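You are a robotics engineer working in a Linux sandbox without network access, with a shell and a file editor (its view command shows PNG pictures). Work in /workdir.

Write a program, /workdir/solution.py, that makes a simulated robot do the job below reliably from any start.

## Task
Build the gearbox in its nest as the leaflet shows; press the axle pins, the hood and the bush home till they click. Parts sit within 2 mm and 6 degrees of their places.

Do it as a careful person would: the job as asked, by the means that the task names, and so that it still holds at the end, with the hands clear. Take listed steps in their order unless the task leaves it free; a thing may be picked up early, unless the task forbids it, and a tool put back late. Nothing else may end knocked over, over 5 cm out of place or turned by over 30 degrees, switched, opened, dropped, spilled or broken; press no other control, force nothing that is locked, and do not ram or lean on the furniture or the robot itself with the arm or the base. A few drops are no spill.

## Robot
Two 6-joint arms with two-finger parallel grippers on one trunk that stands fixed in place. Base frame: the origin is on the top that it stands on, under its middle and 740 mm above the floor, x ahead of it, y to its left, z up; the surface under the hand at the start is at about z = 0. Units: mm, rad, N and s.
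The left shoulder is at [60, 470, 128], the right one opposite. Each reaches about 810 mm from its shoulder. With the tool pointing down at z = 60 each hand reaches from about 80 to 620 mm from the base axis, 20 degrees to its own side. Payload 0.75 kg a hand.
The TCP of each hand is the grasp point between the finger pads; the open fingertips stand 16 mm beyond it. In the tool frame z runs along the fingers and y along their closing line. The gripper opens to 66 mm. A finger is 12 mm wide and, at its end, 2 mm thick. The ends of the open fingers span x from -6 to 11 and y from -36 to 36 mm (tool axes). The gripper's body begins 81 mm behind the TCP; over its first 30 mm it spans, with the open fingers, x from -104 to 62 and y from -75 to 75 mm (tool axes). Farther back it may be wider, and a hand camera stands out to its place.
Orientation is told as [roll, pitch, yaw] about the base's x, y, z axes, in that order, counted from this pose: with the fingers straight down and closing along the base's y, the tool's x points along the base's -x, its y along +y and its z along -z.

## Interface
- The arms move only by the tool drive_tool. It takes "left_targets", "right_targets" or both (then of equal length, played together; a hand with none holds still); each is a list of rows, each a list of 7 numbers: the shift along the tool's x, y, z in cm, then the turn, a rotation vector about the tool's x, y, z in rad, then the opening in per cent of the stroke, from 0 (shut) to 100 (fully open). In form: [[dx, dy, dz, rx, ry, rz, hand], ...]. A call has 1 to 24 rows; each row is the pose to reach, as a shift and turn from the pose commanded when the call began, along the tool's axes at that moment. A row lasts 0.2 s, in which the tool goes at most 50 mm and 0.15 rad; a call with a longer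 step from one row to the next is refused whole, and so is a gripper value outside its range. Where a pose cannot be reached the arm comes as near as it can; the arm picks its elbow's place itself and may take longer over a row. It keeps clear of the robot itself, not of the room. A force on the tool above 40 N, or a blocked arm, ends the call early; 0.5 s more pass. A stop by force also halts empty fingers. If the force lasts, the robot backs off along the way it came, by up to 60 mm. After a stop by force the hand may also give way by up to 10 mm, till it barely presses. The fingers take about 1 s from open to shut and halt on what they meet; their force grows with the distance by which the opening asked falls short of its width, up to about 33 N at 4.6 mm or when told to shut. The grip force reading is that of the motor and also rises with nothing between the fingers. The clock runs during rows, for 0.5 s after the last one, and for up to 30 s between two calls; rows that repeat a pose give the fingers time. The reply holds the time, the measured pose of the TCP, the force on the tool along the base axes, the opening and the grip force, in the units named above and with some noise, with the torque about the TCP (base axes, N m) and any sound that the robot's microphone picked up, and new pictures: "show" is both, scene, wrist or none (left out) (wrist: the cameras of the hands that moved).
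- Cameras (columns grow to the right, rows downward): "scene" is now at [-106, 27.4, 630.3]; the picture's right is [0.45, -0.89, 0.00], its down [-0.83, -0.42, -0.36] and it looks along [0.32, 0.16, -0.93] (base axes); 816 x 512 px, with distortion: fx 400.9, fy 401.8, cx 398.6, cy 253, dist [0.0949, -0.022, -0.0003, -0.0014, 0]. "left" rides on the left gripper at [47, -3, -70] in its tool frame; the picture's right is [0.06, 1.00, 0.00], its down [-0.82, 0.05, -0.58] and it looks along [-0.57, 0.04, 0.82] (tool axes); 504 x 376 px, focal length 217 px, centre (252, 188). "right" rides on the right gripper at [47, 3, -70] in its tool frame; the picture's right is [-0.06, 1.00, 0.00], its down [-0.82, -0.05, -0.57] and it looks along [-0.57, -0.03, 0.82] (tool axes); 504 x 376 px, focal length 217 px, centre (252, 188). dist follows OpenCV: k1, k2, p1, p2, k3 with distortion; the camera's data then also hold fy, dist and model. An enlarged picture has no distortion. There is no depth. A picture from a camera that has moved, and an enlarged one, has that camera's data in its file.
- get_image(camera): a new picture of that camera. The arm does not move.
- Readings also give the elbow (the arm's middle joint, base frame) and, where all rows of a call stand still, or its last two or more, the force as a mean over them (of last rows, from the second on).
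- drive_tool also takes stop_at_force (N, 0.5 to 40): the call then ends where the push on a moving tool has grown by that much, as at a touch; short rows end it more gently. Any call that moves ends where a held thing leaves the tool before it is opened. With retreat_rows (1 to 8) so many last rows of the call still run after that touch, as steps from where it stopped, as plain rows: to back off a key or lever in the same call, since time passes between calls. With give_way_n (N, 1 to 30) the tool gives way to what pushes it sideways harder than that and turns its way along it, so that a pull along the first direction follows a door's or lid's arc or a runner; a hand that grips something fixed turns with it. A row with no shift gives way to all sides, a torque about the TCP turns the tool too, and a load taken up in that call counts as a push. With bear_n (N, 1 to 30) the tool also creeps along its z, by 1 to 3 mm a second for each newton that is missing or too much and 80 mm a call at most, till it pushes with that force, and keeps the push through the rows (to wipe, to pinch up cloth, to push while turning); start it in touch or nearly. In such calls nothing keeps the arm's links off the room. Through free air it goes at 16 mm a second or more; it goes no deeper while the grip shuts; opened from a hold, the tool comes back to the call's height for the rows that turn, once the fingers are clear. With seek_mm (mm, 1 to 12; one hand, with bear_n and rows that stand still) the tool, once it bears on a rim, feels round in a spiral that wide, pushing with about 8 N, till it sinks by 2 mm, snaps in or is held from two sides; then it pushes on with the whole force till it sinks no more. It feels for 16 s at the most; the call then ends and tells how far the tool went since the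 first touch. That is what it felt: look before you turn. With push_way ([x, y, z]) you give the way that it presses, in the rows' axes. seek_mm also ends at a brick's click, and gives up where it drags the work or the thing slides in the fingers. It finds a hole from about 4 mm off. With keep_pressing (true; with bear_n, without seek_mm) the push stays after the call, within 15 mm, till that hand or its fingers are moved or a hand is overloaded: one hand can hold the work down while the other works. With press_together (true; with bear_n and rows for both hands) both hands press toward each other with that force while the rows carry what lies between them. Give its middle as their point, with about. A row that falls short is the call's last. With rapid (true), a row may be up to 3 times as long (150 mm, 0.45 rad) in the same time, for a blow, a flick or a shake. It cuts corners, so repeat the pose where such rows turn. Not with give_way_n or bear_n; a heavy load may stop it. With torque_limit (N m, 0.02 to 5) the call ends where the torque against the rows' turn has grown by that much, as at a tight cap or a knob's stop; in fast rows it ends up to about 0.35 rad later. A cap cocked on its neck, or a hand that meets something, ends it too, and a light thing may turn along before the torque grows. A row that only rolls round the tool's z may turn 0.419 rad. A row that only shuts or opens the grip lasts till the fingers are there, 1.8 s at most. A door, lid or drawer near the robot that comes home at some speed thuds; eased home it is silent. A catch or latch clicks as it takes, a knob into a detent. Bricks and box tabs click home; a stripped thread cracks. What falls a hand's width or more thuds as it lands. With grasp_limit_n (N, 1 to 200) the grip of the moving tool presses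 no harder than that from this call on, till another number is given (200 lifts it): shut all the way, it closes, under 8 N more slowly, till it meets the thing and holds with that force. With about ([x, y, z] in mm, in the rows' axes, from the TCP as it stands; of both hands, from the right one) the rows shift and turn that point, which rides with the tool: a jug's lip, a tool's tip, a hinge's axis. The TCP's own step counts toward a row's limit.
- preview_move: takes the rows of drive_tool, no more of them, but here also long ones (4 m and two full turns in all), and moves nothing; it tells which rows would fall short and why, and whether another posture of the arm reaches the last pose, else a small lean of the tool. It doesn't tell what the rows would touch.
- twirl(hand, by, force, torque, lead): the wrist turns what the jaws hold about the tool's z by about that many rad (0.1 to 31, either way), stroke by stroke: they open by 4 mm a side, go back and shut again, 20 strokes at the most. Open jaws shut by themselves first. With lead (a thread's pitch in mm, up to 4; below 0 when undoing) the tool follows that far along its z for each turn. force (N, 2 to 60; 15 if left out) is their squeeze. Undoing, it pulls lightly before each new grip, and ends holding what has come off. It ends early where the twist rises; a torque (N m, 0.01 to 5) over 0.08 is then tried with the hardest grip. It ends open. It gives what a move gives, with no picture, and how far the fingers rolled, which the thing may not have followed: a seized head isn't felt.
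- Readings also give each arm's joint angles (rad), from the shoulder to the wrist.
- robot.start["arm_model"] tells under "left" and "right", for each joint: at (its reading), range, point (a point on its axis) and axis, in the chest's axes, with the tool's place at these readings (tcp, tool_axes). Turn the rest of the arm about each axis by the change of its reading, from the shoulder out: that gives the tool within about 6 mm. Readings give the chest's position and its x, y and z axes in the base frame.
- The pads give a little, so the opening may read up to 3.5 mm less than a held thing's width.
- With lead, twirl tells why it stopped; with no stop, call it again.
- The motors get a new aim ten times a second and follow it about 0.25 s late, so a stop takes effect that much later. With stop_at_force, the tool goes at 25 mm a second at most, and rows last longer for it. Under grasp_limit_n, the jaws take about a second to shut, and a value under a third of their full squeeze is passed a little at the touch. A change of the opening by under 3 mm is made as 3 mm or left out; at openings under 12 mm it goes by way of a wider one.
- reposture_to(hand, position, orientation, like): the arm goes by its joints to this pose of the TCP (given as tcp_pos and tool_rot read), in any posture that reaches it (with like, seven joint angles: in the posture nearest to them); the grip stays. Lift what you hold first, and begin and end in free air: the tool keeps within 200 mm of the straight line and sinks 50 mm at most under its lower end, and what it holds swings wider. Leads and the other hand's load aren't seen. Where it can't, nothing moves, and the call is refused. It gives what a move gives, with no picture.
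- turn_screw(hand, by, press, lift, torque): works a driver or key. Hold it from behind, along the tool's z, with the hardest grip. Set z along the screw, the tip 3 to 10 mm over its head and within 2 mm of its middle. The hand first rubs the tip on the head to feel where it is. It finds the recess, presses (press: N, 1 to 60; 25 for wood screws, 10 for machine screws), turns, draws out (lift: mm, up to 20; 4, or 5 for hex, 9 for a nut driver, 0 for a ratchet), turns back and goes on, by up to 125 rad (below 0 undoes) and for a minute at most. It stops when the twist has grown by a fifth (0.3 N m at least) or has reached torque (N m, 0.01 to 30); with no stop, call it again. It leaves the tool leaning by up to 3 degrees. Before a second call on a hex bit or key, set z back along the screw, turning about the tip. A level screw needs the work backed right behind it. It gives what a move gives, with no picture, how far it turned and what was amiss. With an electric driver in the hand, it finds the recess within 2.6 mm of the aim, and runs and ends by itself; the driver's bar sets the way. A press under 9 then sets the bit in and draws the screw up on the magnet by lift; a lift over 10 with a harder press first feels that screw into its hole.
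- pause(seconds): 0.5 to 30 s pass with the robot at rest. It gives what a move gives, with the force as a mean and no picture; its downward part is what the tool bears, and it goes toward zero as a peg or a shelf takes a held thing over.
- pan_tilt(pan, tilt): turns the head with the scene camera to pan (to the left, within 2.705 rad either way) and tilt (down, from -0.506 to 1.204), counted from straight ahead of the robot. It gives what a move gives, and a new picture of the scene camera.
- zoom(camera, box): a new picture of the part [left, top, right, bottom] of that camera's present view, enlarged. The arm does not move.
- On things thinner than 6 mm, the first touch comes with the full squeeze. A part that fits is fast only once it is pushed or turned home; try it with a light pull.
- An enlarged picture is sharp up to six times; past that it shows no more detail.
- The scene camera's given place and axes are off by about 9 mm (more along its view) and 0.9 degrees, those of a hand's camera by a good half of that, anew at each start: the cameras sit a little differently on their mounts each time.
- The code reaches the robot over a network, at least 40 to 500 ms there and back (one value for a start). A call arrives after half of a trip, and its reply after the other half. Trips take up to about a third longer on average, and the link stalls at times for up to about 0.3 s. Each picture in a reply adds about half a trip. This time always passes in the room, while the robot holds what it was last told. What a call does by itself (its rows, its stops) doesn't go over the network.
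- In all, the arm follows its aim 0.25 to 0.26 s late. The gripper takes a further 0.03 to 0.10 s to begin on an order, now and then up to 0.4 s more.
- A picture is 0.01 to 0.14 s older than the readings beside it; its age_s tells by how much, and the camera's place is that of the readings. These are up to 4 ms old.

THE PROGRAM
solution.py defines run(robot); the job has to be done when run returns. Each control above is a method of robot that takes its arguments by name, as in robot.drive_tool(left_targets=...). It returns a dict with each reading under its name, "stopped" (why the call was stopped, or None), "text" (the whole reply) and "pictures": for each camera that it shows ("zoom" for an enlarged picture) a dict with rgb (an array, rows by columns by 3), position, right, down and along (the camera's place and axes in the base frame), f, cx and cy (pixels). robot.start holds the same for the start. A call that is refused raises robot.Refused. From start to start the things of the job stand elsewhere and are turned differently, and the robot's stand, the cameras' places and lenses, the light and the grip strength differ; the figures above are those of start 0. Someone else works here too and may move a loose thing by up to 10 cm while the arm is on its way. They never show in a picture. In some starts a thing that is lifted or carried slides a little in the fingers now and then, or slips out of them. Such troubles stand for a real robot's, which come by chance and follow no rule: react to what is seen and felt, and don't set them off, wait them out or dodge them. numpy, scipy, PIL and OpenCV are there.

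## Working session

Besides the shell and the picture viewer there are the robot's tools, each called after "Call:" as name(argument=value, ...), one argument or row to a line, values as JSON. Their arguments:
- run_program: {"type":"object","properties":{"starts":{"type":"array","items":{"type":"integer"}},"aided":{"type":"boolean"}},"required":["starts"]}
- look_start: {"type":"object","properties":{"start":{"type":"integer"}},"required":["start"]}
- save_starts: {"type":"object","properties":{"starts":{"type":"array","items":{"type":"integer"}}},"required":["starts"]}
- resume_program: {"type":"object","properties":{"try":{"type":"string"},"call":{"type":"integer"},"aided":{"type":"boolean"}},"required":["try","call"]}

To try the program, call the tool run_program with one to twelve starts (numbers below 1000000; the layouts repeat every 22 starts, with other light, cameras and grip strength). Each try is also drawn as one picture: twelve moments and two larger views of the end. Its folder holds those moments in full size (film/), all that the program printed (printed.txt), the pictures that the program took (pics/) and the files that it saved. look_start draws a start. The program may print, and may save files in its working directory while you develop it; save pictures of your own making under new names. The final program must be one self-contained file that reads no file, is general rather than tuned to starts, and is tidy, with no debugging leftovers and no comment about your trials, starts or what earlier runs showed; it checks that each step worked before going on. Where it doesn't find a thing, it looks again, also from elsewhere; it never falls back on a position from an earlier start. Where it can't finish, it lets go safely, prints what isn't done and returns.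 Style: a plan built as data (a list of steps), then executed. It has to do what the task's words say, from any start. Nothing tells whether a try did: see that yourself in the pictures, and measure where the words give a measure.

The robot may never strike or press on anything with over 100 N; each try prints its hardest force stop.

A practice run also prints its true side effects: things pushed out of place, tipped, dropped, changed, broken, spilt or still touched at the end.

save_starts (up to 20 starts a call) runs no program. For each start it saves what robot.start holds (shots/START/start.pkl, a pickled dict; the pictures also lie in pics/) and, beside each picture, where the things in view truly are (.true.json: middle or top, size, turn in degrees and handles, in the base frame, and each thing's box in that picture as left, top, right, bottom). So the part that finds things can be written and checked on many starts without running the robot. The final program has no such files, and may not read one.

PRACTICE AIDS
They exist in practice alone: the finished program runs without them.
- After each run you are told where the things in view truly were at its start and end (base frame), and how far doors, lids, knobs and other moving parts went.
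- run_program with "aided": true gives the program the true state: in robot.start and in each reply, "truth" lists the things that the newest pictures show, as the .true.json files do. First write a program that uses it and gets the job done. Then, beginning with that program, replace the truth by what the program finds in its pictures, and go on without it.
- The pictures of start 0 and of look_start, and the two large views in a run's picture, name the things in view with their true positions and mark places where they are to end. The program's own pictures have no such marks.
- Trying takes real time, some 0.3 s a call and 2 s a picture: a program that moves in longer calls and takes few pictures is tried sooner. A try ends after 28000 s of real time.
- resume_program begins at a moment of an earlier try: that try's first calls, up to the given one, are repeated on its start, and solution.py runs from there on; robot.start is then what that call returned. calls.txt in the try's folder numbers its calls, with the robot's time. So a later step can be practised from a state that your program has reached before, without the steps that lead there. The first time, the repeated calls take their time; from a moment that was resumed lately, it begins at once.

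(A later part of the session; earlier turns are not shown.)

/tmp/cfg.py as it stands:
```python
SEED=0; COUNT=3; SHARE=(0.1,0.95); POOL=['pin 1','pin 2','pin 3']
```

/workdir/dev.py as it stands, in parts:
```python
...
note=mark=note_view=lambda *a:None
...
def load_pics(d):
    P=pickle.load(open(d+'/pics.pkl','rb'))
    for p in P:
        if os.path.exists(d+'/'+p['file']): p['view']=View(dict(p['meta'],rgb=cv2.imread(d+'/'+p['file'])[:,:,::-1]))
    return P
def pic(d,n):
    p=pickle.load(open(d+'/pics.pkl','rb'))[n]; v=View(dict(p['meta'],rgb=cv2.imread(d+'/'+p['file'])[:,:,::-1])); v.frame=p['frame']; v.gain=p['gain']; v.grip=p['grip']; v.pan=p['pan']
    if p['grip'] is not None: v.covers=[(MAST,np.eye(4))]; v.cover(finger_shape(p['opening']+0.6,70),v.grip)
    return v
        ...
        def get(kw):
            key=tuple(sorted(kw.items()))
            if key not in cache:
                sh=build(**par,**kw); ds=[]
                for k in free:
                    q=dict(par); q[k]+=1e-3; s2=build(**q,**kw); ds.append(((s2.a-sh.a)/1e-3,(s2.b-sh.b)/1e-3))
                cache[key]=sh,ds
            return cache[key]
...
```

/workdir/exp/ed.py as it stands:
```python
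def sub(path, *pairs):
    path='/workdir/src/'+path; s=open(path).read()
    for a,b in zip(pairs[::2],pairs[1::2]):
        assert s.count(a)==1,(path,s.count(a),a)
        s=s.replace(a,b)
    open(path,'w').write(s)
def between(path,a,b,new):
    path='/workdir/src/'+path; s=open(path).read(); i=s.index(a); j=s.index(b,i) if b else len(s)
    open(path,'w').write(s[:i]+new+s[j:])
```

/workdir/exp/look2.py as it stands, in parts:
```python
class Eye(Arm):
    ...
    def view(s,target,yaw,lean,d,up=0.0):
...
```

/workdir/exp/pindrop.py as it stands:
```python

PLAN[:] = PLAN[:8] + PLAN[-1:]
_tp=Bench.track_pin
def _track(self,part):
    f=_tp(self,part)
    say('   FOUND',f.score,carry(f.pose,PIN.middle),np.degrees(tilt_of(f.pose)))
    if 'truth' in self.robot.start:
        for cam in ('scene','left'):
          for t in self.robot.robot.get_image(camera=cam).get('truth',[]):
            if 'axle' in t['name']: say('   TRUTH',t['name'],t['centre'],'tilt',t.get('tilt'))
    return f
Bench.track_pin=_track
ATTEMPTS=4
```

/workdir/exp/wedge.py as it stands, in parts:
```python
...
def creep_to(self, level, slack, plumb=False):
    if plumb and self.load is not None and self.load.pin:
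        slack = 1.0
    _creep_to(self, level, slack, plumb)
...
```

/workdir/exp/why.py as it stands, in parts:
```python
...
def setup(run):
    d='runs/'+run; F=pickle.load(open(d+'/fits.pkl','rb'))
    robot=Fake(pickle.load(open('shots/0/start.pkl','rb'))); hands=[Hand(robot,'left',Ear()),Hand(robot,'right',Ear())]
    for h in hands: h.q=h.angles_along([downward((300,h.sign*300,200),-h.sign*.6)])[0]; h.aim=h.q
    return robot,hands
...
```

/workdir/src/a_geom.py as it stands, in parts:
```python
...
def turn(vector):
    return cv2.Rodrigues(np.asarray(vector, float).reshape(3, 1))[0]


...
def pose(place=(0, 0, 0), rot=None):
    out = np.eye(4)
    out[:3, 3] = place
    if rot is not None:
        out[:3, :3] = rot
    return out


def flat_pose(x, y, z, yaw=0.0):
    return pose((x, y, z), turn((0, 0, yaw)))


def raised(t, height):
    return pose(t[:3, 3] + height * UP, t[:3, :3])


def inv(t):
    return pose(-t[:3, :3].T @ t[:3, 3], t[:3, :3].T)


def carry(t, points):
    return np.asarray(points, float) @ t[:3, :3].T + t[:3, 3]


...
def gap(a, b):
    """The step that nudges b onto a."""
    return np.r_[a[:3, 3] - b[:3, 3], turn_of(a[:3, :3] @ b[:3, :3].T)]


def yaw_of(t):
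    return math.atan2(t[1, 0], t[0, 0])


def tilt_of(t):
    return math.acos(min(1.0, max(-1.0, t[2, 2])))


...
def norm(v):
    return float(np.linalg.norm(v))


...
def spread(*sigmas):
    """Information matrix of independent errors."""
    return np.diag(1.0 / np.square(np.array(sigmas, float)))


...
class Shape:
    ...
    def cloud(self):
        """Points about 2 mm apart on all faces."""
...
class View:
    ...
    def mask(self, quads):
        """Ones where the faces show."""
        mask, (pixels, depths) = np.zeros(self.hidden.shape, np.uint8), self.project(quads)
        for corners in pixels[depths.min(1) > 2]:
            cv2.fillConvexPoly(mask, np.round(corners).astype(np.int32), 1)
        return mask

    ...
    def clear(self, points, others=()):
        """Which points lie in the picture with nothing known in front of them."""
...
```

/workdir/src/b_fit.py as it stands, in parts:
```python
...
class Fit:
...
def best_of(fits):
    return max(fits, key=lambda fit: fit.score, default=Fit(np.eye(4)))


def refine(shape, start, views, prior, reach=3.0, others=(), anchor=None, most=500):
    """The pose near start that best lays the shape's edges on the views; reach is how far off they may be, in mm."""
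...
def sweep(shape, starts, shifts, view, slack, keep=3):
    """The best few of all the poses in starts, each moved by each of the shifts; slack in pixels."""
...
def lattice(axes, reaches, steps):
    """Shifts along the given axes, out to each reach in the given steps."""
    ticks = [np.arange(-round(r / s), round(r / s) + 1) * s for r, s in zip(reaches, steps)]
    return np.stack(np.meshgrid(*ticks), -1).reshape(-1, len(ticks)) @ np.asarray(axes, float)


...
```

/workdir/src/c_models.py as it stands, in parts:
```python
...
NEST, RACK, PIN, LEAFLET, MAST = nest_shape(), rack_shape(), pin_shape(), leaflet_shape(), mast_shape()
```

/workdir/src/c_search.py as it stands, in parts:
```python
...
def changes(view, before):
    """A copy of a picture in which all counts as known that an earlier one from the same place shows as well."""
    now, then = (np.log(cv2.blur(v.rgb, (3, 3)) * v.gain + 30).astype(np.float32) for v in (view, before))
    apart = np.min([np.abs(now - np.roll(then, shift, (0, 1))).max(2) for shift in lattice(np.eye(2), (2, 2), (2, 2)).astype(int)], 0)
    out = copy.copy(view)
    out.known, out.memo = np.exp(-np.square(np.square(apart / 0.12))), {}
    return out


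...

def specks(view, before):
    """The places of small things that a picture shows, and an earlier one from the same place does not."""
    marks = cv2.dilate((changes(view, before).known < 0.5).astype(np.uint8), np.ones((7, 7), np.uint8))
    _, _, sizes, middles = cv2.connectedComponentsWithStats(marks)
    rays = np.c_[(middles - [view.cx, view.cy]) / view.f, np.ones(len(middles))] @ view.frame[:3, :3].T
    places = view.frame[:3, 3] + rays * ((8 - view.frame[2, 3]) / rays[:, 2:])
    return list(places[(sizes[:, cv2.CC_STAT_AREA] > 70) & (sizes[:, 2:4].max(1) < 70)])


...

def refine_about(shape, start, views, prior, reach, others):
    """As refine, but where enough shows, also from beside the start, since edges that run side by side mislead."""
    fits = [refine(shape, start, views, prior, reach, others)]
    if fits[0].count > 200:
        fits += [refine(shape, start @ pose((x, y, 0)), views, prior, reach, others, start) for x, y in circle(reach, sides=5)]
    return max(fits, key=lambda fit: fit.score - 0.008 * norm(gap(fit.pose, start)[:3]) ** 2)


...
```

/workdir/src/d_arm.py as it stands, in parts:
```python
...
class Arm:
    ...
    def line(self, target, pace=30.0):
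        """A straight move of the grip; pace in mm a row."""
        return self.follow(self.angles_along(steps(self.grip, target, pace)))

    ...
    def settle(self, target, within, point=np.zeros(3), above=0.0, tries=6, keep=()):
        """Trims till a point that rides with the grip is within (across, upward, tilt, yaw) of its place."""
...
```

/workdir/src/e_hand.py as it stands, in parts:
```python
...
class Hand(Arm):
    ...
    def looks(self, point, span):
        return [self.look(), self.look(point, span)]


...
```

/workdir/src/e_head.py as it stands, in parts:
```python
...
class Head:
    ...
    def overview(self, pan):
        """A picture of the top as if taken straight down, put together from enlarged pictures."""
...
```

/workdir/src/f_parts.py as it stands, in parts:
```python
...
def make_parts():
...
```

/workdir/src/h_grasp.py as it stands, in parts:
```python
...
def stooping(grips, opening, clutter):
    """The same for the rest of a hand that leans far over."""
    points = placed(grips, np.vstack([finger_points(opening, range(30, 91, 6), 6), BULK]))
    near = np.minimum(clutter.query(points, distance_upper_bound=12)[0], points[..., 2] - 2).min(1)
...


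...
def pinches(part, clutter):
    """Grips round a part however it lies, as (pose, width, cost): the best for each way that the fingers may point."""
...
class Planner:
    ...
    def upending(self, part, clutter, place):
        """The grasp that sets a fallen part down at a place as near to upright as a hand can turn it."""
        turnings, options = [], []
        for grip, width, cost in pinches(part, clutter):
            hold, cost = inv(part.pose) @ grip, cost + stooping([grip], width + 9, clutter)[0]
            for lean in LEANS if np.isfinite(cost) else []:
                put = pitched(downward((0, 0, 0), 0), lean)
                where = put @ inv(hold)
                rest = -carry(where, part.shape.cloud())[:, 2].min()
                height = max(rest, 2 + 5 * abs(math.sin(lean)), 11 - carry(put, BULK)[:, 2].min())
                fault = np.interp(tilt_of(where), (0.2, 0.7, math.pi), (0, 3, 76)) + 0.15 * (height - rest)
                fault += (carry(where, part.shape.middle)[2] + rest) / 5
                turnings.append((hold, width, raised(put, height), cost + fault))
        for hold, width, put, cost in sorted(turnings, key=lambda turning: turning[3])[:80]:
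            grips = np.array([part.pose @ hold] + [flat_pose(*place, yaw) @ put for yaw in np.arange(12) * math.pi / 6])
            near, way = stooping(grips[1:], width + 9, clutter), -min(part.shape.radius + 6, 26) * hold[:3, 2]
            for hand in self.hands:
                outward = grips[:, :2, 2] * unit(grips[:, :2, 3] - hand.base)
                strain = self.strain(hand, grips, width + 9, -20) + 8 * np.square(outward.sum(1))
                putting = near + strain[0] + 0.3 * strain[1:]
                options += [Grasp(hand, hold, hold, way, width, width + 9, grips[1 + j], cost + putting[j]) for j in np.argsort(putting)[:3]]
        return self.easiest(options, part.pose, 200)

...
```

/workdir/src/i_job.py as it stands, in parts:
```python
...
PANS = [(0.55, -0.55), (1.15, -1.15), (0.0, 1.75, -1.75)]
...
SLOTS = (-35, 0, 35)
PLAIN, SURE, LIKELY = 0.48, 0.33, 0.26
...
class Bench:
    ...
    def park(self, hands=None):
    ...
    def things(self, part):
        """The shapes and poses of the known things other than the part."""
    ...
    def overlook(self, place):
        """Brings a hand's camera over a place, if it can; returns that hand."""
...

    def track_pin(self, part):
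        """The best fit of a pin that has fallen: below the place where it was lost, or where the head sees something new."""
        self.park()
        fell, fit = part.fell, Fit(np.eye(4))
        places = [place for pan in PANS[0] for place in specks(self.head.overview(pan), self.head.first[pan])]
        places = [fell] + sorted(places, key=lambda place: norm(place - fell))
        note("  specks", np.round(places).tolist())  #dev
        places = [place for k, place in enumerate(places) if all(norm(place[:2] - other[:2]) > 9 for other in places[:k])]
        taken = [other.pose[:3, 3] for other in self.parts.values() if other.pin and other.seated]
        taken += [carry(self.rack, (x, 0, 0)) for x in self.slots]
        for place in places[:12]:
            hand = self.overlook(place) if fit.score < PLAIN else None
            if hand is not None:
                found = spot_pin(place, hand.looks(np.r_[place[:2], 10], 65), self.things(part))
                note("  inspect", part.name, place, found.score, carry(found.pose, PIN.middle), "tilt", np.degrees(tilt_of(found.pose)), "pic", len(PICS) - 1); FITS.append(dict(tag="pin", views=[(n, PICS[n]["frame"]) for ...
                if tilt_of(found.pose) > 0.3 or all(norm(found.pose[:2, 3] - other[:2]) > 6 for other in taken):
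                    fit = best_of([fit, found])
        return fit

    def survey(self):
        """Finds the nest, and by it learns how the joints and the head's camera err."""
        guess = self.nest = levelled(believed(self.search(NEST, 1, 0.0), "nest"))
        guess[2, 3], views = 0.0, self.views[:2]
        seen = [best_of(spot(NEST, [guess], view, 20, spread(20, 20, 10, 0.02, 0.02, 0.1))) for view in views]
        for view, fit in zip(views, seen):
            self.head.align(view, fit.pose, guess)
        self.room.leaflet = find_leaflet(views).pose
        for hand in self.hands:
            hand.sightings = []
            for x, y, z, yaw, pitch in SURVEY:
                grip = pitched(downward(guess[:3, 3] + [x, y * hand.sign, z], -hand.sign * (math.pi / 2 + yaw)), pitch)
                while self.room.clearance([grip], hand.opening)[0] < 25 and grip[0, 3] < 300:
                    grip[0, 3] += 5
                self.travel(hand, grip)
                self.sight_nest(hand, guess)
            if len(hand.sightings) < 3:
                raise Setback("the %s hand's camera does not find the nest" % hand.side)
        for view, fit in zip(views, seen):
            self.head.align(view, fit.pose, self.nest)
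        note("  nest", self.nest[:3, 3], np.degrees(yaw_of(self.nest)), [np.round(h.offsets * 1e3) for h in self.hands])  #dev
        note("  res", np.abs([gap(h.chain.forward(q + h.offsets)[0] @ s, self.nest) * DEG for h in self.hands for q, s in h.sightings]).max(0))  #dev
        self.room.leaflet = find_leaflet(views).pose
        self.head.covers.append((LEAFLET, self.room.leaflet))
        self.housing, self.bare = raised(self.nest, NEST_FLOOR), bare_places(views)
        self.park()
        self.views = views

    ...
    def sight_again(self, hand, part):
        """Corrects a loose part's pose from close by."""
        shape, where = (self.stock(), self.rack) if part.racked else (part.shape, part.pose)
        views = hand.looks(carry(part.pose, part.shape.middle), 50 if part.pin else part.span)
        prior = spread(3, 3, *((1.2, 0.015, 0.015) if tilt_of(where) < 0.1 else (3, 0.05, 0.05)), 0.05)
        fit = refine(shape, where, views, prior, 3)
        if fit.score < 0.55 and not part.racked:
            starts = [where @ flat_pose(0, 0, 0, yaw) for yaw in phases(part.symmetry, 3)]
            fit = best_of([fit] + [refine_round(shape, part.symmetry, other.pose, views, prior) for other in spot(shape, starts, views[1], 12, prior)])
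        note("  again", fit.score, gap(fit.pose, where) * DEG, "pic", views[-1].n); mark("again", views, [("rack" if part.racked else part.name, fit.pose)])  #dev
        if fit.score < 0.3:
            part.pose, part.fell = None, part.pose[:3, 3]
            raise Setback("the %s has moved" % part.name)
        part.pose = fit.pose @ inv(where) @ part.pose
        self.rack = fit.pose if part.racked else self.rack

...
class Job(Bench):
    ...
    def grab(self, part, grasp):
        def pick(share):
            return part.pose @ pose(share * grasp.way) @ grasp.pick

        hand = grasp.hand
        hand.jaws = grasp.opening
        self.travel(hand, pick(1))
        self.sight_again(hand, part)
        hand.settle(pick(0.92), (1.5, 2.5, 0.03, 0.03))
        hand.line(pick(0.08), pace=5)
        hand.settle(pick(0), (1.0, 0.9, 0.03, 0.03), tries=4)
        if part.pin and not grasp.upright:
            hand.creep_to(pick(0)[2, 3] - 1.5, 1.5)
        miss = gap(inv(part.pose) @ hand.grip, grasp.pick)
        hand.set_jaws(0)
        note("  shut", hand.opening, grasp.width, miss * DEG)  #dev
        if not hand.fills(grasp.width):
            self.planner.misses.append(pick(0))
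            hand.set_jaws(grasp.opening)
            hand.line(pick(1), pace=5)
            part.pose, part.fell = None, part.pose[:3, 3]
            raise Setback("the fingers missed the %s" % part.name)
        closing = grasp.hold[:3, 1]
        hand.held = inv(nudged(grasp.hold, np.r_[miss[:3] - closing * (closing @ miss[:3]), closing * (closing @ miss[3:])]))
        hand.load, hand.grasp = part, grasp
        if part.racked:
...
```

```bash
cd /workdir; cp -r src bak/src_041; cat > /tmp/p.py <<'E'
from ed import *
sub('c_search.py',
'''    apart = np.min([np.abs(now - np.roll(then, shift, (0, 1))).max(2) for shift in lattice(np.eye(2), (2, 2), (2, 2)).astype(int)], 0)
''','''    near = np.ones((3, 3), np.uint8)
    apart = np.abs(now - np.clip(now, cv2.erode(then, near), cv2.dilate(then, near))).max(2)
''')
between('c_search.py','def specks(','def refine_about(','''def specks(view, pins):
    """Small things that are new in a picture, but for pins in these poses: fits along them, scored by their length."""
    expected = cv2.dilate(view.mask(np.vstack([carry(where, PIN.quads) for where in pins])), np.ones((9, 9), np.uint8))
    new, found = cv2.morphologyEx(np.uint8((view.known < 0.5) > expected), cv2.MORPH_CLOSE, np.ones((7, 7), np.uint8)), []
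    for outline in cv2.findContours(new, cv2.RETR_EXTERNAL, cv2.CHAIN_APPROX_NONE)[0]:
        if cv2.contourArea(outline) > 8:
            along, middle = cv2.fitLine(outline, cv2.DIST_L2, 0, 0.01, 0.01).reshape(2, 2)
            ray, run = view.frame[:3, :3] @ np.r_[(middle - [view.cx, view.cy]) / view.f, 1], view.frame[:2, :2] @ along
            place = view.frame[:3, 3] + ray * (8 - view.frame[2, 3]) / ray[2]
            found.append(Fit(flat_pose(*place, math.atan2(run[1], run[0])), np.ptp(outline[:, 0] @ along) * view.frame[2, 3] / view.f))
    return [speck for speck in found if speck.score < 40]


def spot_pin(speck, reach, views, others):
    """The best fit of a loose pin that stands near a speck or, if that is long, lies along it."""
    fits, lying = [], pose(rot=turn((0, math.pi / 2, 0))) @ pose(-PIN.middle)
    kinds = [([pose((*speck.pose[:2, 3], z)) for z in (0, 5, 10)], reach, spread(6, 6, 2, 0.02, 0.02, 0.2))]
    if speck.score > 18:
        kinds += [([speck.pose @ flat_pose(0, 0, z - 8, yaw) @ lying for yaw in (-0.1, 0, 0.1)], 6, spread(6, 6, 0.3, 0.02, 0.02, 0.2)) for z in (2, 7, 11, 15)]
    for starts, wide, prior in kinds:
        for start in sweep(PIN, starts, lattice(np.eye(3)[:2], (wide, wide), (0.5, 0.5)), views[-1], 4, 4):
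            fit = refine(PIN, start, views, prior, 1.5, others)
            fits.append(Fit(fit.pose, fit.score * fit.count / (fit.count + 20), fit.count))
    return best_of(fits)


''')
E
./r /tmp/p.py; cat > /tmp/s.py <<'E'
from dev import *
parts=make_parts()
for d,cases in (('runs/041_start15',[((77,87),(123,133)),((77,87),(170,180)),((77,87),(210,220)),((77,87),(261,271)),((77,87),(293,303))]),):
    P=pickle.load(open(d+'/pics.pkl','rb')); F=pickle.load(open(d+'/fits.pkl','rb'))
    rack=[T for f in F for k,T in f['items'] if k=='rack'][-1]
    for (b,a) in cases:
        pins=[rack@pose((x,0,0)) for x in SLOTS]+[pose((122,5,10.5))]*(a[0]>150)+[pose((132,23,10.5))]*(a[0]>250)
        for x,y in zip(b,a):
            print(y,[(np.round(s.pose[:2,3]).tolist(),round(s.score),round(np.degrees(yaw_of(s.pose)))) for s in specks(changes(pic(d,y),pic(d,x)),pins)])
d='runs/041_start3'
P=pickle.load(open(d+'/pics.pkl','rb'));print([(n,p.get('pan')) for n,p in enumerate(P) if p.get('pan') is not None])
E
./r /tmp/s.py
```

```text
123 [([168.0, 144.0], 20, -161)]
133 [([168.0, 144.0], 21, -150)]
170 [([144.0, 192.0], 9, -107), ([147.0, 202.0], 5, -67), ([159.0, 100.0], 17, -165), ([322.0, -150.0], 7, -95)]
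180 [([130.0, 13.0], 4, -158), ([159.0, 101.0], 21, -152)]
210 [([140.0, 62.0], 4, -19), ([160.0, 100.0], 18, -172)]
220 [([130.0, 12.0], 4, -179), ([159.0, 101.0], 19, -150), ([186.0, 195.0], 7, -142), ([324.0, -151.0], 8, -83)]
261 [([-279.0, 53.0], 33, -58), ([-217.0, -47.0], 3, -33), ([-209.0, -58.0], 3, -59), ([114.0, 7.0], 5, -159), ([129.0, 11.0], 5, -12), ([159.0, 143.0], 28, -101), ([262.0, 165.0], 3, -24), ([277.0, 226.0], 8, -31), ([286.0, 236.0], 6, -84)]
271 [([-272.0, -48.0], 13, -122), ([-264.0, -34.0], 15, -121), ([-257.0, -24.0], 8, -123), ([-217.0, 42.0], 8, -121), ([-211.0, 52.0], 4, -123), ([106.0, -46.0], 3, -18), ([131.0, 13.0], 7, -165), ([160.0, 143.0], 28, -99), ([322.0, -150.0], 7, -15)]
293 [([-285.0, 63.0], 8, -59), ([113.0, 7.0], 3, -2), ([130.0, 11.0], 5, 0), ([160.0, 143.0], 28, -99), ([275.0, 236.0], 5, -77), ([275.0, 228.0], 3, -16), ([286.0, 236.0], 6, -90)]
303 [([-252.0, -16.0], 5, -129), ([130.0, 13.0], 7, -176), ([160.0, 143.0], 27, -101), ([324.0, -151.0], 7, -30)]
[(3, 0.55), (12, -0.55), (52, 0.55), (61, -0.55), (71, 0.55), (80, -0.55), (96, 0.55), (105, -0.55), (141, 0.55), (150, -0.55), (165, 0.55), (174, -0.55)]
```

```bash
cd /workdir; cat > /tmp/p.py <<'E'
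from ed import *
sub('c_search.py','if speck.score < 40]','if speck.score < 40 and view.clear(speck.pose[None, :3, 3])[0]]')
between('i_job.py','    def track_pin(','    def survey(','''    def track_pin(self, part):
        """The best fit of a pin that has fallen: where the head sees something new, or below the place where it was lost."""
        self.park()
        seated = [other.pose for other in self.parts.values() if other.pin and other.seated]
        racked = [self.rack @ pose((x, 0, 0)) for x in SLOTS]
        new = [speck for pan in PANS[0] for speck in specks(changes(self.head.overview(pan), self.head.first[pan]), seated + racked)]
        new = sorted(new, key=lambda speck: -speck.score)[:6]
        note("  specks", [(np.round(s.pose[:2, 3]).tolist(), round(s.score)) for s in new])  #dev
        taken, fit = seated + [self.rack @ pose((x, 0, 0)) for x in self.slots], Fit(np.eye(4))
        for speck, reach in [(speck, 8) for speck in new[:2]] + [(Fit(pose(part.fell)), 20)] + [(speck, 8) for speck in new[2:]]:
            hand = self.overlook(speck.pose[:3, 3]) if fit.score < PLAIN else None
            if hand is not None:
                found = spot_pin(speck, reach, hand.looks(np.r_[speck.pose[:2, 3], 10], 65), self.things(part))
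                found.score += 0.15 * (speck.score > 14)
                note("  inspect", part.name, speck.pose[:3, 3], found.score, carry(found.pose, PIN.middle), "tilt", np.degrees(tilt_of(found.pose)), "pic", len(PICS) - 1); FITS.append(dict(tag="pin", views=[(n, PICS[n]["frame"]) for n in (len(PICS) - 2, len(PICS) - 1)], items=[(part.name, found.pose)], place=speck.pose, others=[(s is NEST, len(s.a), w) for s, w in self.things(part)]))  #dev
                if found.score > PLAIN and (tilt_of(found.pose) > 0.3 or all(norm(gap(found.pose, other)[:2]) > 6 for other in taken)):
                    fit = found
        return fit

''')
E
./r /tmp/p.py; cat > /tmp/s.py <<'E'
from dev import *
parts=make_parts()
d='runs/041_start15'
F=pickle.load(open(d+'/fits.pkl','rb'))
nest=[T for f in F for k,T in f['items'] if k=='nest'][-1]
others=[(NEST,nest),(parts['housing'].shape,raised(nest,8))]
for n,x,y,yaw,L in ((287,159.5,143,-100,28),(244,159,100.5,-155,21),(244,159,100.5,-170,19)):
    vs=[pic(d,n-1),pic(d,n)]
    for l in (L,0):
        f=spot_pin(Fit(flat_pose(x,y,8,np.radians(yaw)),l),8,vs,others)
        print(n,l,f.score,carry(f.pose,PIN.middle),np.degrees(tilt_of(f.pose)))
for f in F:
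    if f['tag']=='pin':
        vs=[pic(d,k) for k,_ in f['views']]
        g=spot_pin(Fit(pose(f['place'])),20,vs,others); print(f['views'][1][0],np.round(f['place']),round(g.score,2),carry(g.pose,PIN.middle))
E
./r /tmp/s.py
```

```text
287 28 0.4120289398754363 [161.17 147.56  14.87] 90.22637082915176
287 0 0.24398403583803419 [157.17 145.49  21.33] 0.7658101422005454
244 21 0.5866047187428083 [157.66 100.34  20.9 ] 0.13119063680148263
244 0 0.5866047187428083 [157.66 100.34  20.9 ] 0.13119063680148263
244 19 0.5866047187428083 [157.66 100.34  20.9 ] 0.13119063680148263
244 0 0.5866047187428083 [157.66 100.34  20.9 ] 0.13119063680148263
143 [147.  74.  57.] 0.26 [157.22  73.74  22.52]
145 [159.  50.   8.] 0.43 [157.8   51.5   22.85]
147 [181.  90.   8.] 0.4 [171.46 107.61  18.33]
149 [103.  40.   8.] 0.43 [97.28 45.34 23.57]
151 [89. 45.  8.] 0.42 [96.37 47.12 24.37]
153 [168. 144.   8.] 0.63 [170.15 143.48  11.74]
190 [132.  23.  56.] 0.57 [122.66   5.61  21.63]
192 [130.   8.   8.] 0.57 [122.67   5.19  22.46]
194 [129.  44.   8.] 0.27 [109.12  39.69  22.49]
196 [103.  39.   8.] 0.41 [97.4  45.97 24.39]
198 [103.   4.   8.] 0.58 [122.49   5.79  22.03]
200 [161.  46.   8.] 0.4 [159.69  46.48  24.1 ]
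202 [159.  -4.   8.] 0.39 [157.45  -4.73  23.08]
204 [143.  64.   8.] 0.27 [157.69  48.97  22.65]
206 [175.  21.   8.] 0.36 [172.27  34.21  18.07]
230 [180.  26.   6.] 0.38 [179.7   23.17  23.45]
232 [164.   7.   8.] 0.38 [159.93  -5.39  22.9 ]
234 [159.  42.   8.] 0.41 [159.63  45.11  23.23]
236 [173.  -5.   8.] 0.3 [158.57  -1.07  21.52]
238 [160.  -5.   8.] 0.34 [157.93 -16.81  22.89]
240 [130.   8.   8.] 0.53 [122.75   5.37  22.57]
242 [141.  64.   8.] 0.28 [157.65  45.83  17.3 ]
244 [155.  82.   8.] 0.54 [157.74  99.15  16.97]
281 [144.  96.  57.] 0.26 [158.24  78.51  21.95]
283 [142.  68.   8.] 0.29 [157.48  49.65  22.63]
285 [104.  86.   8.] 0.45 [104.09  68.79  22.22]
287 [159. 143.   8.] 0.21 [158.06 144.    16.87]
289 [88. 96.  8.] 0.47 [90.85 76.85 21.93]
313 [91. 70. 10.] 0.48 [96.49 49.77 23.22]
315 [89. 84.  8.] 0.48 [90.86 70.59 21.77]
317 [102.  87.   8.] 0.45 [104.25  66.96  23.07]
319 [102.  47.   8.] 0.45 [97.34 46.87 23.71]
321 [ 89. 102.   8.] 0.48 [90.86 94.55 22.07]
345 [91. 69. 10.] 0.47 [91.08 58.94 22.14]
347 [88. 81.  8.] 0.46 [90.87 74.3  11.88]
349 [104.  86.   8.] 0.45 [104.08  69.25  21.87]
351 [105.  43.   8.] 0.43 [97.57 45.15 22.81]
353 [ 88. 112.   8.] 0.52 [90.88 93.62 22.31]
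355 [144.  66.   8.] 0.28 [157.5   48.66  22.14]
357 [ 76. 122.   8.] 0.28 [ 89.86 136.09  16.69]
359 [ 61. 119.   8.] 0.33 [ 57.72 130.68  12.  ]
361 [102.   6.   8.] 0.49 [103.8   -9.45  23.13]
363 [139.  24.   8.] 0.3 [157.04  35.05  22.05]
365 [30. 40.  8.] 0.34 [49.69 20.45 22.15]
367 [159.  55.   8.] 0.42 [159.57  47.39  23.42]
```

```bash
cd /workdir; cat > /tmp/p.py <<'E'
from ed import *
between('c_search.py','def spot_pin(','def refine_about(','''def spot_pin(speck, reach, views, others):
    """The best fit of a loose pin that stands near a speck or, if that is long, lies along it on what is below."""
    kinds, fits = [([pose((*speck.pose[:2, 3], z)) for z in (0, 5, 10)], spread(6, 6, 2, 0.02, 0.02, 0.2))], []
    if speck.score > 18:
        solid = np.vstack([carry(inv(speck.pose) @ where, shape.cloud()) for shape, where in others])
        below = solid[(np.abs(solid[:, :2]) < (6, 1.5)).all(1), 2].max(initial=-speck.pose[2, 3])
        lying = pose(rot=turn((0, math.pi / 2, 0))) @ pose(-PIN.middle)
        kinds.append(([speck.pose @ flat_pose(0, 0, below + 2, yaw) @ lying for yaw in (-0.1, 0, 0.1)], spread(6, 6, 0.2, 0.02, 0.02, 0.2)))
    for starts, prior in kinds:
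        starts = sweep(PIN, starts, lattice(np.eye(3)[:2], (reach, reach), (0.5, 0.5)), views[-1], 4, 6)
        fits += [refine(PIN, start, views, prior, 1.5, others) for start in starts]
    return best_of(Fit(fit.pose, fit.score * fit.count / (fit.count + 20) + 0.25 * (speck.score > 14)) for fit in fits)


''')
sub('i_job.py','''                found.score += 0.15 * (speck.score > 14)
''','','''if fit.score < PLAIN else None
            if hand is not None:
                found''','''if fit.score == 0 else None
            if hand is not None:
                found''','if found.score > PLAIN and (','if found.score > 0.52 and (',
'''        hand.line(pick(0.08), pace=5)
        hand.settle(pick(0), (1.0, 0.9, 0.03, 0.03), tries=4)
        if part.pin and not grasp.upright:
            hand.creep_to(pick(0)[2, 3] - 1.5, 1.5)
''','''        if part.pin and not grasp.upright:
            hand.settle(raised(pick(0), 8), (1.0, 2.0, 0.03, 0.03))
            hand.creep_to(pick(0)[2, 3] - 4, 2.5, plumb=True)
        else:
            hand.line(pick(0.08), pace=5)
            hand.settle(pick(0), (1.0, 0.9, 0.03, 0.03), tries=4)
''',
'''        prior = spread(3, 3, *((1.2, 0.015, 0.015) if tilt_of(where) < 0.1 else (3, 0.05, 0.05)), 0.05)
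''','''        prior = spread(3, 3, *((1.2, 0.015, 0.015) if tilt_of(where) < 0.1 else (0.4 if part.pin else 3, 0.05, 0.05)), 0.05)
''')
E
./r /tmp/p.py; sed -i 's/^for f in F:/for f in []:/' /tmp/s.py; ./r /tmp/s.py; echo "SEED=3; COUNT=2; SHARE=(0.3,0.8); POOL=['pin 1','pin 2','pin 3']" > /tmp/cfg.py;  ./build exp/devlog.py exp/drop.py /tmp/cfg.py exp/pindrop.py
```

```text
287 28 0.627826065115913 [164.06 144.82   2.09] 89.67119010295465
287 0 0.24398403583803419 [157.17 145.49  21.33] 0.7658101422005454
244 21 0.8366047187428083 [157.66 100.34  20.9 ] 0.13119063680148263
244 0 0.5866047187428083 [157.66 100.34  20.9 ] 0.13119063680148263
244 19 0.8366047187428083 [157.66 100.34  20.9 ] 0.13119063680148263
244 0 0.5866047187428083 [157.66 100.34  20.9 ] 0.13119063680148263
```

Call:
run_program(
  starts=[15,4,11,17],
  aided=true,
)

```text
start 15: the program ran to its end; ended at 614 s after 548 calls; force stops 0; side effects: none; picture: runs/042_start15/film.png
truly, at the start (base frame, mm): gear housing middle [10.0, -187.0, 19.0], turned 70.0 degrees; white gear middle [283.0, 233.0, 18.0], turned 73.0 degrees; yellow gear middle [301.0, 290.0, 18.0], turned 73.0 degrees; red gear middle [265.0, 176.0, 18.0], turned 73.0 degrees; output gear middle [74.0, 126.0, 10.0], turned -152.0 degrees; worm motor middle [316.0, -139.0, 8.0], turned -60.0 degrees; motor driver board middle [284.0, -301.0, 7.0], turned -53.0 degrees; gearbox hood middle [-35.0, 200.0, 10.0], turned -66.0 degrees; output bush middle [263.0, -214.0, 6.0], turned 123.0 degrees; gear parts board middle [240.0, 246.0, 9.0], turned 73.0 degrees; housing parts board middle [107.0, -195.0, 6.0], turned 87.0 degrees
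truly, at the end (base frame, mm): gear housing middle [130.0, 20.0, 23.0], turned 90.0 degrees; white gear middle [283.0, 233.0, 18.0], turned 73.0 degrees; yellow gear middle [301.0, 291.0, 18.0], turned 73.0 degrees; red gear middle [266.0, 176.0, 18.0], turned 73.0 degrees; output gear middle [74.0, 126.0, 10.0], turned -152.0 degrees; worm motor middle [316.0, -139.0, 8.0], turned -60.0 degrees; motor driver board middle [284.0, -301.0, 7.0], turned -53.0 degrees; axle pin middle [211.0, 34.0, 2.0], turned -120.0 degrees; axle pin middle [197.0, 223.0, 17.0], turned 73.0 degrees; axle pin middle [207.0, 257.0, 17.0], turned 73.0 degrees; gearbox hood middle [-35.0, 200.0, 10.0], turned -66.0 degrees; output bush middle [263.0, -214.0, 6.0], turned 123.0 degrees; gear parts board middle [240.0, 246.0, 9.0], turned 73.0 degrees; housing parts board middle [107.0, -195.0, 6.0], turned 87.0 degrees
Setback: the pin 1 slipped out of the fingers
Setback: the pin 1 does not stand up
Setback: the fingers missed the pin 1
Setback: the fingers missed the pin 1
Not done: press the first axle pin home; press the second axle pin home; press the third axle pin home

start 4: the program ran to its end; ended at 564 s after 446 calls; force stops 0; side effects: none; picture: runs/042_start4/film.png
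truly, at the start (base frame, mm): gear housing middle [31.0, -176.0, 20.0], turned 164.0 degrees; white gear middle [167.0, 213.0, 18.0], turned 82.0 degrees; yellow gear middle [175.0, 272.0, 18.0], turned 82.0 degrees; red gear middle [158.0, 154.0, 18.0], turned 82.0 degrees; output gear middle [256.0, 102.0, 10.0], turned -34.0 degrees; worm motor middle [223.0, 34.0, 8.0], turned -54.0 degrees; motor driver board middle [309.0, -34.0, 7.0], turned -85.0 degrees; gearbox hood middle [-116.0, 233.0, 10.0], turned 89.0 degrees; output bush middle [278.0, -271.0, 6.0], turned -48.0 degrees; housing parts board middle [122.0, -181.0, 6.0], turned 93.0 degrees; gear parts board middle [122.0, 219.0, 9.0], turned 82.0 degrees
truly, at the end (base frame, mm): gear housing middle [130.0, 20.0, 23.0], turned 90.0 degrees; white gear middle [167.0, 213.0, 18.0], turned 82.0 degrees; yellow gear middle [175.0, 272.0, 18.0], turned 82.0 degrees; red gear middle [158.0, 154.0, 18.0], turned 82.0 degrees; output gear middle [256.0, 102.0, 10.0], turned -34.0 degrees; worm motor middle [223.0, 34.0, 8.0], turned -54.0 degrees; motor driver board middle [309.0, -34.0, 7.0], turned -85.0 degrees; axle pin middle [122.0, 5.0, 23.0], turned 85.0 degrees; axle pin middle [132.0, 23.0, 23.0], turned 89.0 degrees; axle pin middle [94.0, 169.0, 13.0], turned 0.0 degrees; gearbox hood middle [-116.0, 233.0, 10.0], turned 89.0 degrees; output bush middle [278.0, -271.0, 6.0], turned -48.0 degrees; gear parts board middle [122.0, 219.0, 9.0], turned 82.0 degrees; housing parts board middle [122.0, -181.0, 6.0], turned 93.0 degrees
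Setback: the pin 1 slipped out of the fingers
Setback: the pin 3 slipped out of the fingers
Setback: the fingers missed the pin 3
Setback: the fingers missed the pin 3
Setback: the fingers missed the pin 3
Not done: press the third axle pin home

start 11: the program ran to its end; ended at 696 s after 534 calls; force stops 0; side effects: none; picture: runs/042_start11/film.png
truly, at the start (base frame, mm): gear housing middle [66.0, -155.0, 20.0], turned 177.0 degrees; white gear middle [227.0, 272.0, 18.0], turned 68.0 degrees; yellow gear middle [249.0, 327.0, 18.0], turned 68.0 degrees; red gear middle [205.0, 216.0, 18.0], turned 68.0 degrees; output gear middle [253.0, 121.0, 10.0], turned 6.0 degrees; worm motor middle [234.0, -17.0, 8.0], turned 49.0 degrees; motor driver board middle [21.0, -283.0, 10.0], turned -148.0 degrees; gearbox hood middle [-17.0, 235.0, 10.0], turned -4.0 degrees; output bush middle [204.0, -385.0, 6.0], turned -171.0 degrees; gear parts board middle [185.0, 289.0, 9.0], turned 68.0 degrees; housing parts board middle [87.0, -188.0, 6.0], turned 81.0 degrees
truly, at the end (base frame, mm): gear housing middle [130.0, 20.0, 23.0], turned 90.0 degrees; white gear middle [227.0, 272.0, 18.0], turned 68.0 degrees; yellow gear middle [249.0, 327.0, 18.0], turned 68.0 degrees; red gear middle [205.0, 216.0, 18.0], turned 68.0 degrees; output gear middle [253.0, 121.0, 10.0], turned 6.0 degrees; worm motor middle [234.0, -17.0, 8.0], turned 49.0 degrees; motor driver board middle [21.0, -283.0, 10.0], turned -148.0 degrees; axle pin middle [219.0, 26.0, 2.0], turned 27.0 degrees; gearbox hood middle [-17.0, 235.0, 10.0], turned -4.0 degrees; output bush middle [204.0, -385.0, 6.0], turned -171.0 degrees; gear parts board middle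 [185.0, 288.0, 9.0], turned 68.0 degrees; housing parts board middle [87.0, -188.0, 6.0], turned 81.0 degrees
Setback: the pin 1 slipped out of the fingers
Setback: the fingers missed the pin 1
Setback: the fingers missed the pin 1
Setback: the pin 1 does not stand up
Not done: press the first axle pin home; press the second axle pin home; press the third axle pin home

start 17: the program ran to its end; ended at 384 s after 292 calls; force stops 0; side effects: none; picture: runs/042_start17/film.png
truly, at the start (base frame, mm): gear housing middle [352.0, -164.0, 15.0], turned -15.0 degrees; white gear middle [171.0, 262.0, 18.0], turned 82.0 degrees; yellow gear middle [179.0, 322.0, 18.0], turned 82.0 degrees; red gear middle [163.0, 203.0, 18.0], turned 82.0 degrees; output gear middle [45.0, 293.0, 13.0], turned -123.0 degrees; worm motor middle [190.0, -288.0, 12.0], turned 77.0 degrees; motor driver board middle [295.0, -47.0, 7.0], turned 158.0 degrees; gearbox hood middle [-128.0, 216.0, 10.0], turned -161.0 degrees; output bush middle [279.0, 91.0, 6.0], turned -68.0 degrees; housing parts board middle [102.0, -221.0, 6.0], turned 118.0 degrees; gear parts board middle [126.0, 268.0, 9.0], turned 82.0 degrees
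truly, at the end (base frame, mm): gear housing middle [130.0, 20.0, 23.0], turned 90.0 degrees; white gear middle [171.0, 260.0, 18.0], turned 83.0 degrees; yellow gear middle [178.0, 320.0, 18.0], turned 83.0 degrees; red gear middle [163.0, 201.0, 18.0], turned 83.0 degrees; output gear middle [44.0, 291.0, 13.0], turned -125.0 degrees; worm motor middle [190.0, -288.0, 12.0], turned 77.0 degrees; motor driver board middle [295.0, -47.0, 7.0], turned 158.0 degrees; axle pin middle [119.0, 132.0, 2.0], turned 162.0 degrees; axle pin middle [87.0, 236.0, 17.0], turned 83.0 degrees; axle pin middle [91.0, 270.0, 17.0], turned 83.0 degrees; gearbox hood middle [-128.0, 216.0, 10.0], turned -161.0 degrees; output bush middle [279.0, 91.0, 6.0], turned -68.0 degrees; gear parts board middle [126.0, 266.0, 9.0], turned 83.0 degrees; housing parts board middle [102.0, -221.0, 6.0], turned 118.0 degrees
Setback: the pin 1 slipped out of the fingers
Setback: the fingers missed the pin 1
Setback: the fingers missed the pin 1
Setback: the fingers missed the pin 1
Not done: press the first axle pin home; press the second axle pin home; press the third axle pin home
```

```bash
cd /workdir; for s in 15 4 11 17; do echo "#### $s"; awk '/DROP pin/{f=1} f' runs/042_start$s/out.txt | grep "FOUND\|TRUTH.*tilt [1-9]\|UPEND\|shut\|again\|SETBACK\|DROP" | uniq | cut -c1-125 | head -24; done
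```

```text
#### 15
DROP pin 1 [156.61  96.98  73.59]
SETBACK the pin 1 slipped out of the fingers
   FOUND 0.65 [187.58 127.28   2.03] 89.86
   TRUTH axle pin [187.0, 125.0, 2.0] tilt 90
UPEND pin 1 left 17.97 width 3.7 leans [ -0.  -48.7] tilts [89.86 41.16] [ 1.5  0.  12. ]
  again 0.65 [-0.02 -0.74 -0.04 -0.01 -1.79  0.78] pic 121
  shut 2.8 3.7 [ 0.41  3.56 -1.03  0.05 -0.25 -0.38]
   FOUND 0.65 [212.95  30.7    1.89] 90.28
   TRUTH axle pin [212.0, 28.0, 2.0] tilt 90
UPEND pin 1 right 18.38 width 4.0 leans [-9.74 48.7 ] tilts [90.28 31.84] [ 0.49  0.   14.96]
  again 0.79 [-0.2  -2.1  -0.13 -2.42  1.25 -0.43] pic 145
  shut 2.4 4.0 [ 1.89  1.37  0.9  -0.06 -0.02  0.42]
   FOUND 0.63 [212.29  35.72   1.8 ] 90.85
   TRUTH axle pin [211.0, 34.0, 2.0] tilt 90
UPEND pin 1 left 18.8 width 4.0 leans [  9.74 -58.44] tilts [90.85 22.67] [ 0.46  0.   14.96]
  again 0.54 [-0.19 -1.67 -0.18  3.1   4.77 -0.68] pic 169
  shut 2.8 4.0 [-1.62  0.14  0.92 -0.09  0.71  0.39]
   FOUND 0.61 [212.22  29.01   1.97] 90.12
   TRUTH axle pin [212.0, 27.0, 2.0] tilt 90
UPEND pin 1 right 17.18 width 4.0 leans [-9.74 48.7 ] tilts [90.12 31.68] [ 0.5   0.   14.96]
  again 0.71 [ 0.62 -0.88 -0.56 -0.23  0.26  1.29] pic 193
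  shut 2.8 4.0 [ 1.06 -1.07 -0.52  0.05 -0.03  0.07]
SETBACK the pin 1 does not stand up
   FOUND 0.63 [213.18  38.92   1.85] 90.66
#### 4
DROP pin 1 [95.86 81.43 73.91]
SETBACK the pin 1 slipped out of the fingers
   FOUND 0.87 [ 88.18 107.86  20.51] 0.15
  again 0.78 [-0.3  -0.24 -0.63  0.43  0.22 -0.38] pic 124
  shut 2.6 4.0 [-0.32 -0.27 -0.85 -0.06 -0.03  0.05]
  again 0.85 [-0.46  0.03 -0.23 -0.01  0.04 -0.03] pic 134
  shut 2.6 4.0 [ 0.24  0.34  0.78 -0.19  0.1   0.09]
  again 0.87 [-0.28 -0.11  0.2   0.    0.36  0.03] pic 144
  shut 2.6 4.0 [-1.04 -0.08  0.88 -0.09  0.05 -0.07]
DROP pin 3 [ 97.87 154.23  74.51]
SETBACK the pin 3 slipped out of the fingers
   FOUND 0.61 [ 89.56 174.79  13.05] 2.23
   TRUTH axle pin [132.0, 23.0, 23.0] tilt 1
   TRUTH axle pin [95.0, 169.0, 12.0] tilt 59
   TRUTH axle pin [132.0, 23.0, 23.0] tilt 1
   TRUTH axle pin [95.0, 169.0, 12.0] tilt 59
  again 0.89 [-11.2   -9.45   0.27   0.36   3.11   1.17] pic 171
  shut 0.0 4.0 [ 0.2  -0.4   0.34  0.05 -0.07  0.06]
SETBACK the fingers missed the pin 3
   FOUND 0.6 [ 89.3  175.6   17.03] 1.1
   TRUTH axle pin [132.0, 23.0, 23.0] tilt 1
   TRUTH axle pin [94.0, 169.0, 13.0] tilt 58
   TRUTH axle pin [132.0, 23.0, 23.0] tilt 1
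   TRUTH axle pin [94.0, 169.0, 13.0] tilt 58
#### 11
DROP pin 1 [118.33 125.18  73.88]
SETBACK the pin 1 slipped out of the fingers
   FOUND 0.64 [100.28 148.67   2.07] 89.79
   TRUTH axle pin [106.0, 143.0, 2.0] tilt 90
UPEND pin 1 left 16.27 width 4.0 leans [  9.74 -58.44] tilts [89.79 21.61] [ 0.52  0.   14.95]
  again 0.37 [  8.28 -10.53  -0.04   0.51   1.08  -0.12] pic 113
  shut 0.0 4.0 [ 0.28 -0.26  0.27 -0.03  0.5   0.59]
SETBACK the fingers missed the pin 1
   FOUND 0.74 [ 22.48 109.21   1.97] 90.02
   TRUTH axle pin [27.0, 106.0, 2.0] tilt 90
UPEND pin 1 left 20.61 width 4.0 leans [ -9.74 -58.44] tilts [90.02 41.32] [0.51 0.   9.04]
  again 0.68 [-1.85  3.25  0.23 -0.24  0.48 -0.08] pic 137
  shut 2.7 4.0 [-0.3   0.34 -0.87 -0.28  0.62 -0.99]
   FOUND 0.78 [215.6   31.06   1.92] 90.23
   TRUTH axle pin [221.0, 27.0, 2.0] tilt 90
UPEND pin 1 left 17.82 width 4.0 leans [  9.74 -58.44] tilts [90.23 22.04] [ 0.5   0.   14.96]
  again 0.56 [-2.11  1.23 -0.26  3.4  -5.08  0.25] pic 159
  shut 2.4 4.0 [-1.84 -0.13  0.69  0.1   0.11 -0.65]
   FOUND 0.68 [212.01  31.48   1.92] 90.21
   TRUTH axle pin [218.0, 27.0, 2.0] tilt 90
UPEND pin 1 right 17.83 width 4.0 leans [-9.74 48.7 ] tilts [90.21 31.77] [ 0.5   0.   14.96]
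  again 0.51 [ 2.23  2.06  0.09  0.96 -1.85 -0.78] pic 181
  shut 0.0 4.0 [-8.58 -1.17 -0.28  0.15 -0.24  0.05]
SETBACK the fingers missed the pin 1
#### 17
DROP pin 1 [102.96  76.29  74.21]
SETBACK the pin 1 slipped out of the fingers
   FOUND 0.62 [159.35 200.33  22.42] 91.33
   TRUTH axle pin [119.0, 132.0, 2.0] tilt 90
UPEND pin 1 left 8.49 width 3.94 leans [ 19.48 -58.44] tilts [91.33 13.41] [ 1.87  0.   17.7 ]
  again 0.42 [10.98 -8.52  0.09 -0.95 -0.49  2.61] pic 121
  shut 0.0 3.94 [ 4.15  0.55 -0.1   0.22  1.57 -0.26]
SETBACK the fingers missed the pin 1
   FOUND 0.61 [158.74 206.23  21.97] 2.3
   TRUTH axle pin [119.0, 132.0, 2.0] tilt 90
  again 0.48 [ 9.04 -3.82  0.44  0.82 -1.27 -0.69] pic 146
  shut 0.0 4.0 [ 0.9   0.36  0.81 -0.   -0.14 -0.09]
SETBACK the fingers missed the pin 1
   FOUND 0.58 [158.85 206.07  22.22] 2.14
   TRUTH axle pin [119.0, 132.0, 2.0] tilt 90
  again 0.52 [ 8.08 -6.86 -1.48 -1.86 -1.77  0.28] pic 171
  shut 0.0 4.0 [ 0.34  0.49 -0.67  0.31  0.    0.02]
SETBACK the fingers missed the pin 1
```

```bash
cd /workdir; cat > /tmp/p.py <<'E'
from ed import *
sub('c_search.py','''            found.append(Fit(flat_pose(*place, math.atan2(run[1], run[0])), np.ptp(outline[:, 0] @ along) * view.frame[2, 3] / view.f))
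''','''            length = np.ptp(outline[:, 0] @ along) * view.frame[2, 3] / view.f
            found.append(Fit(flat_pose(*place, math.atan2(run[1], run[0])), length, cv2.contourArea(outline)))
''','fits along them, scored by their length."""','fits along them, with length and area."""')
sub('i_job.py','key=lambda speck: -speck.score)[:6]','key=lambda speck: -speck.count)[:6]','round(s.score)) for s in new','round(s.score), s.count) for s in new')
sub('h_grasp.py','np.interp(tilt_of(where), (0.2, 0.7, math.pi), (0, 3, 76))','np.interp(tilt_of(where) * (1 + 8 * part.pin), (0.2, 0.7, math.pi), (0, 3, 76))')
E
./r /tmp/p.py; ./build exp/devlog.py exp/drop.py /tmp/cfg.py exp/pindrop.py; cat > /tmp/s.py <<'E'
from dev import *
parts=make_parts(); part=parts['pin 1']
part.pose=flat_pose(210,30,2,0.5)@pose(rot=turn((0,math.pi/2,0)))@pose(-PIN.middle)
cl=cKDTree(np.array([[1000,0,0.]]))
for grip,w,c in pinches(part,cl):
    h=inv(part.pose)@grip
    print(np.round(np.degrees(np.arcsin(grip[2,0]))),np.round(h[:3,3],1),round(grip[2,3],1),round(w,1),round(c,1),stooping([grip],w+9,cl))
E
./r /tmp/s.py | head -30
```

```text
-68.0 [-3.3 -0.  11.7] 5.3 4.0 39.4 [inf]
-58.0 [-3.   0.  24.4] 5.0 4.0 33.0 [inf]
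-49.0 [-2.  -0.   9.7] 4.0 4.0 32.4 [0.]
-39.0 [-1.6  0.   6.8] 3.6 4.0 22.5 [0.]
-29.0 [-0.5 -0.  22.1] 2.5 4.0 25.3 [0.]
-19.0 [ 0. -0. 12.] 2.0 4.0 15.2 [0.]
-10.0 [ 0.5 -0.   9. ] 1.5 4.0 10.3 [0.]
0.0 [ 1.5 -0.  12. ] 0.5 3.7 9.9 [0.]
10.0 [ 0.5 -0.  15. ] 1.5 4.0 10.7 [0.]
19.0 [-0.2 -0.   2.5] 2.2 4.0 16.0 [0.]
29.0 [-1.3 -0.  12.7] 3.3 4.0 13.8 [0.]
39.0 [-1.6 -0.  17.2] 3.6 4.0 24.8 [0.]
49.0 [-2.3 -0.  10. ] 4.3 4.0 30.5 [5.27]
-68.0 [-3.3 -0.  12.3] 5.3 4.0 39.4 [inf]
-58.0 [-3.  -0.  -0.4] 5.0 4.0 33.0 [inf]
-49.0 [-2.   0.  14.3] 4.0 4.0 32.4 [0.]
-39.0 [-1.6 -0.  17.2] 3.6 4.0 22.5 [0.]
-29.0 [-0.5 -0.   1.9] 2.5 4.0 25.3 [0.]
-19.0 [ 0. -0. 12.] 2.0 4.0 15.2 [0.]
-10.0 [ 0.5 -0.  15. ] 1.5 4.0 10.3 [0.]
0.0 [ 1.5 -0.  12. ] 0.5 3.7 9.9 [0.]
10.0 [ 0.5 -0.   9. ] 1.5 4.0 10.7 [0.]
19.0 [-0.2 -0.  21.5] 2.2 4.0 16.0 [0.]
29.0 [-1.3 -0.  11.3] 3.3 4.0 13.8 [0.]
39.0 [-1.6  0.   6.8] 3.6 4.0 24.8 [0.]
49.0 [-2.3 -0.  14. ] 4.3 4.0 30.5 [5.27]
```

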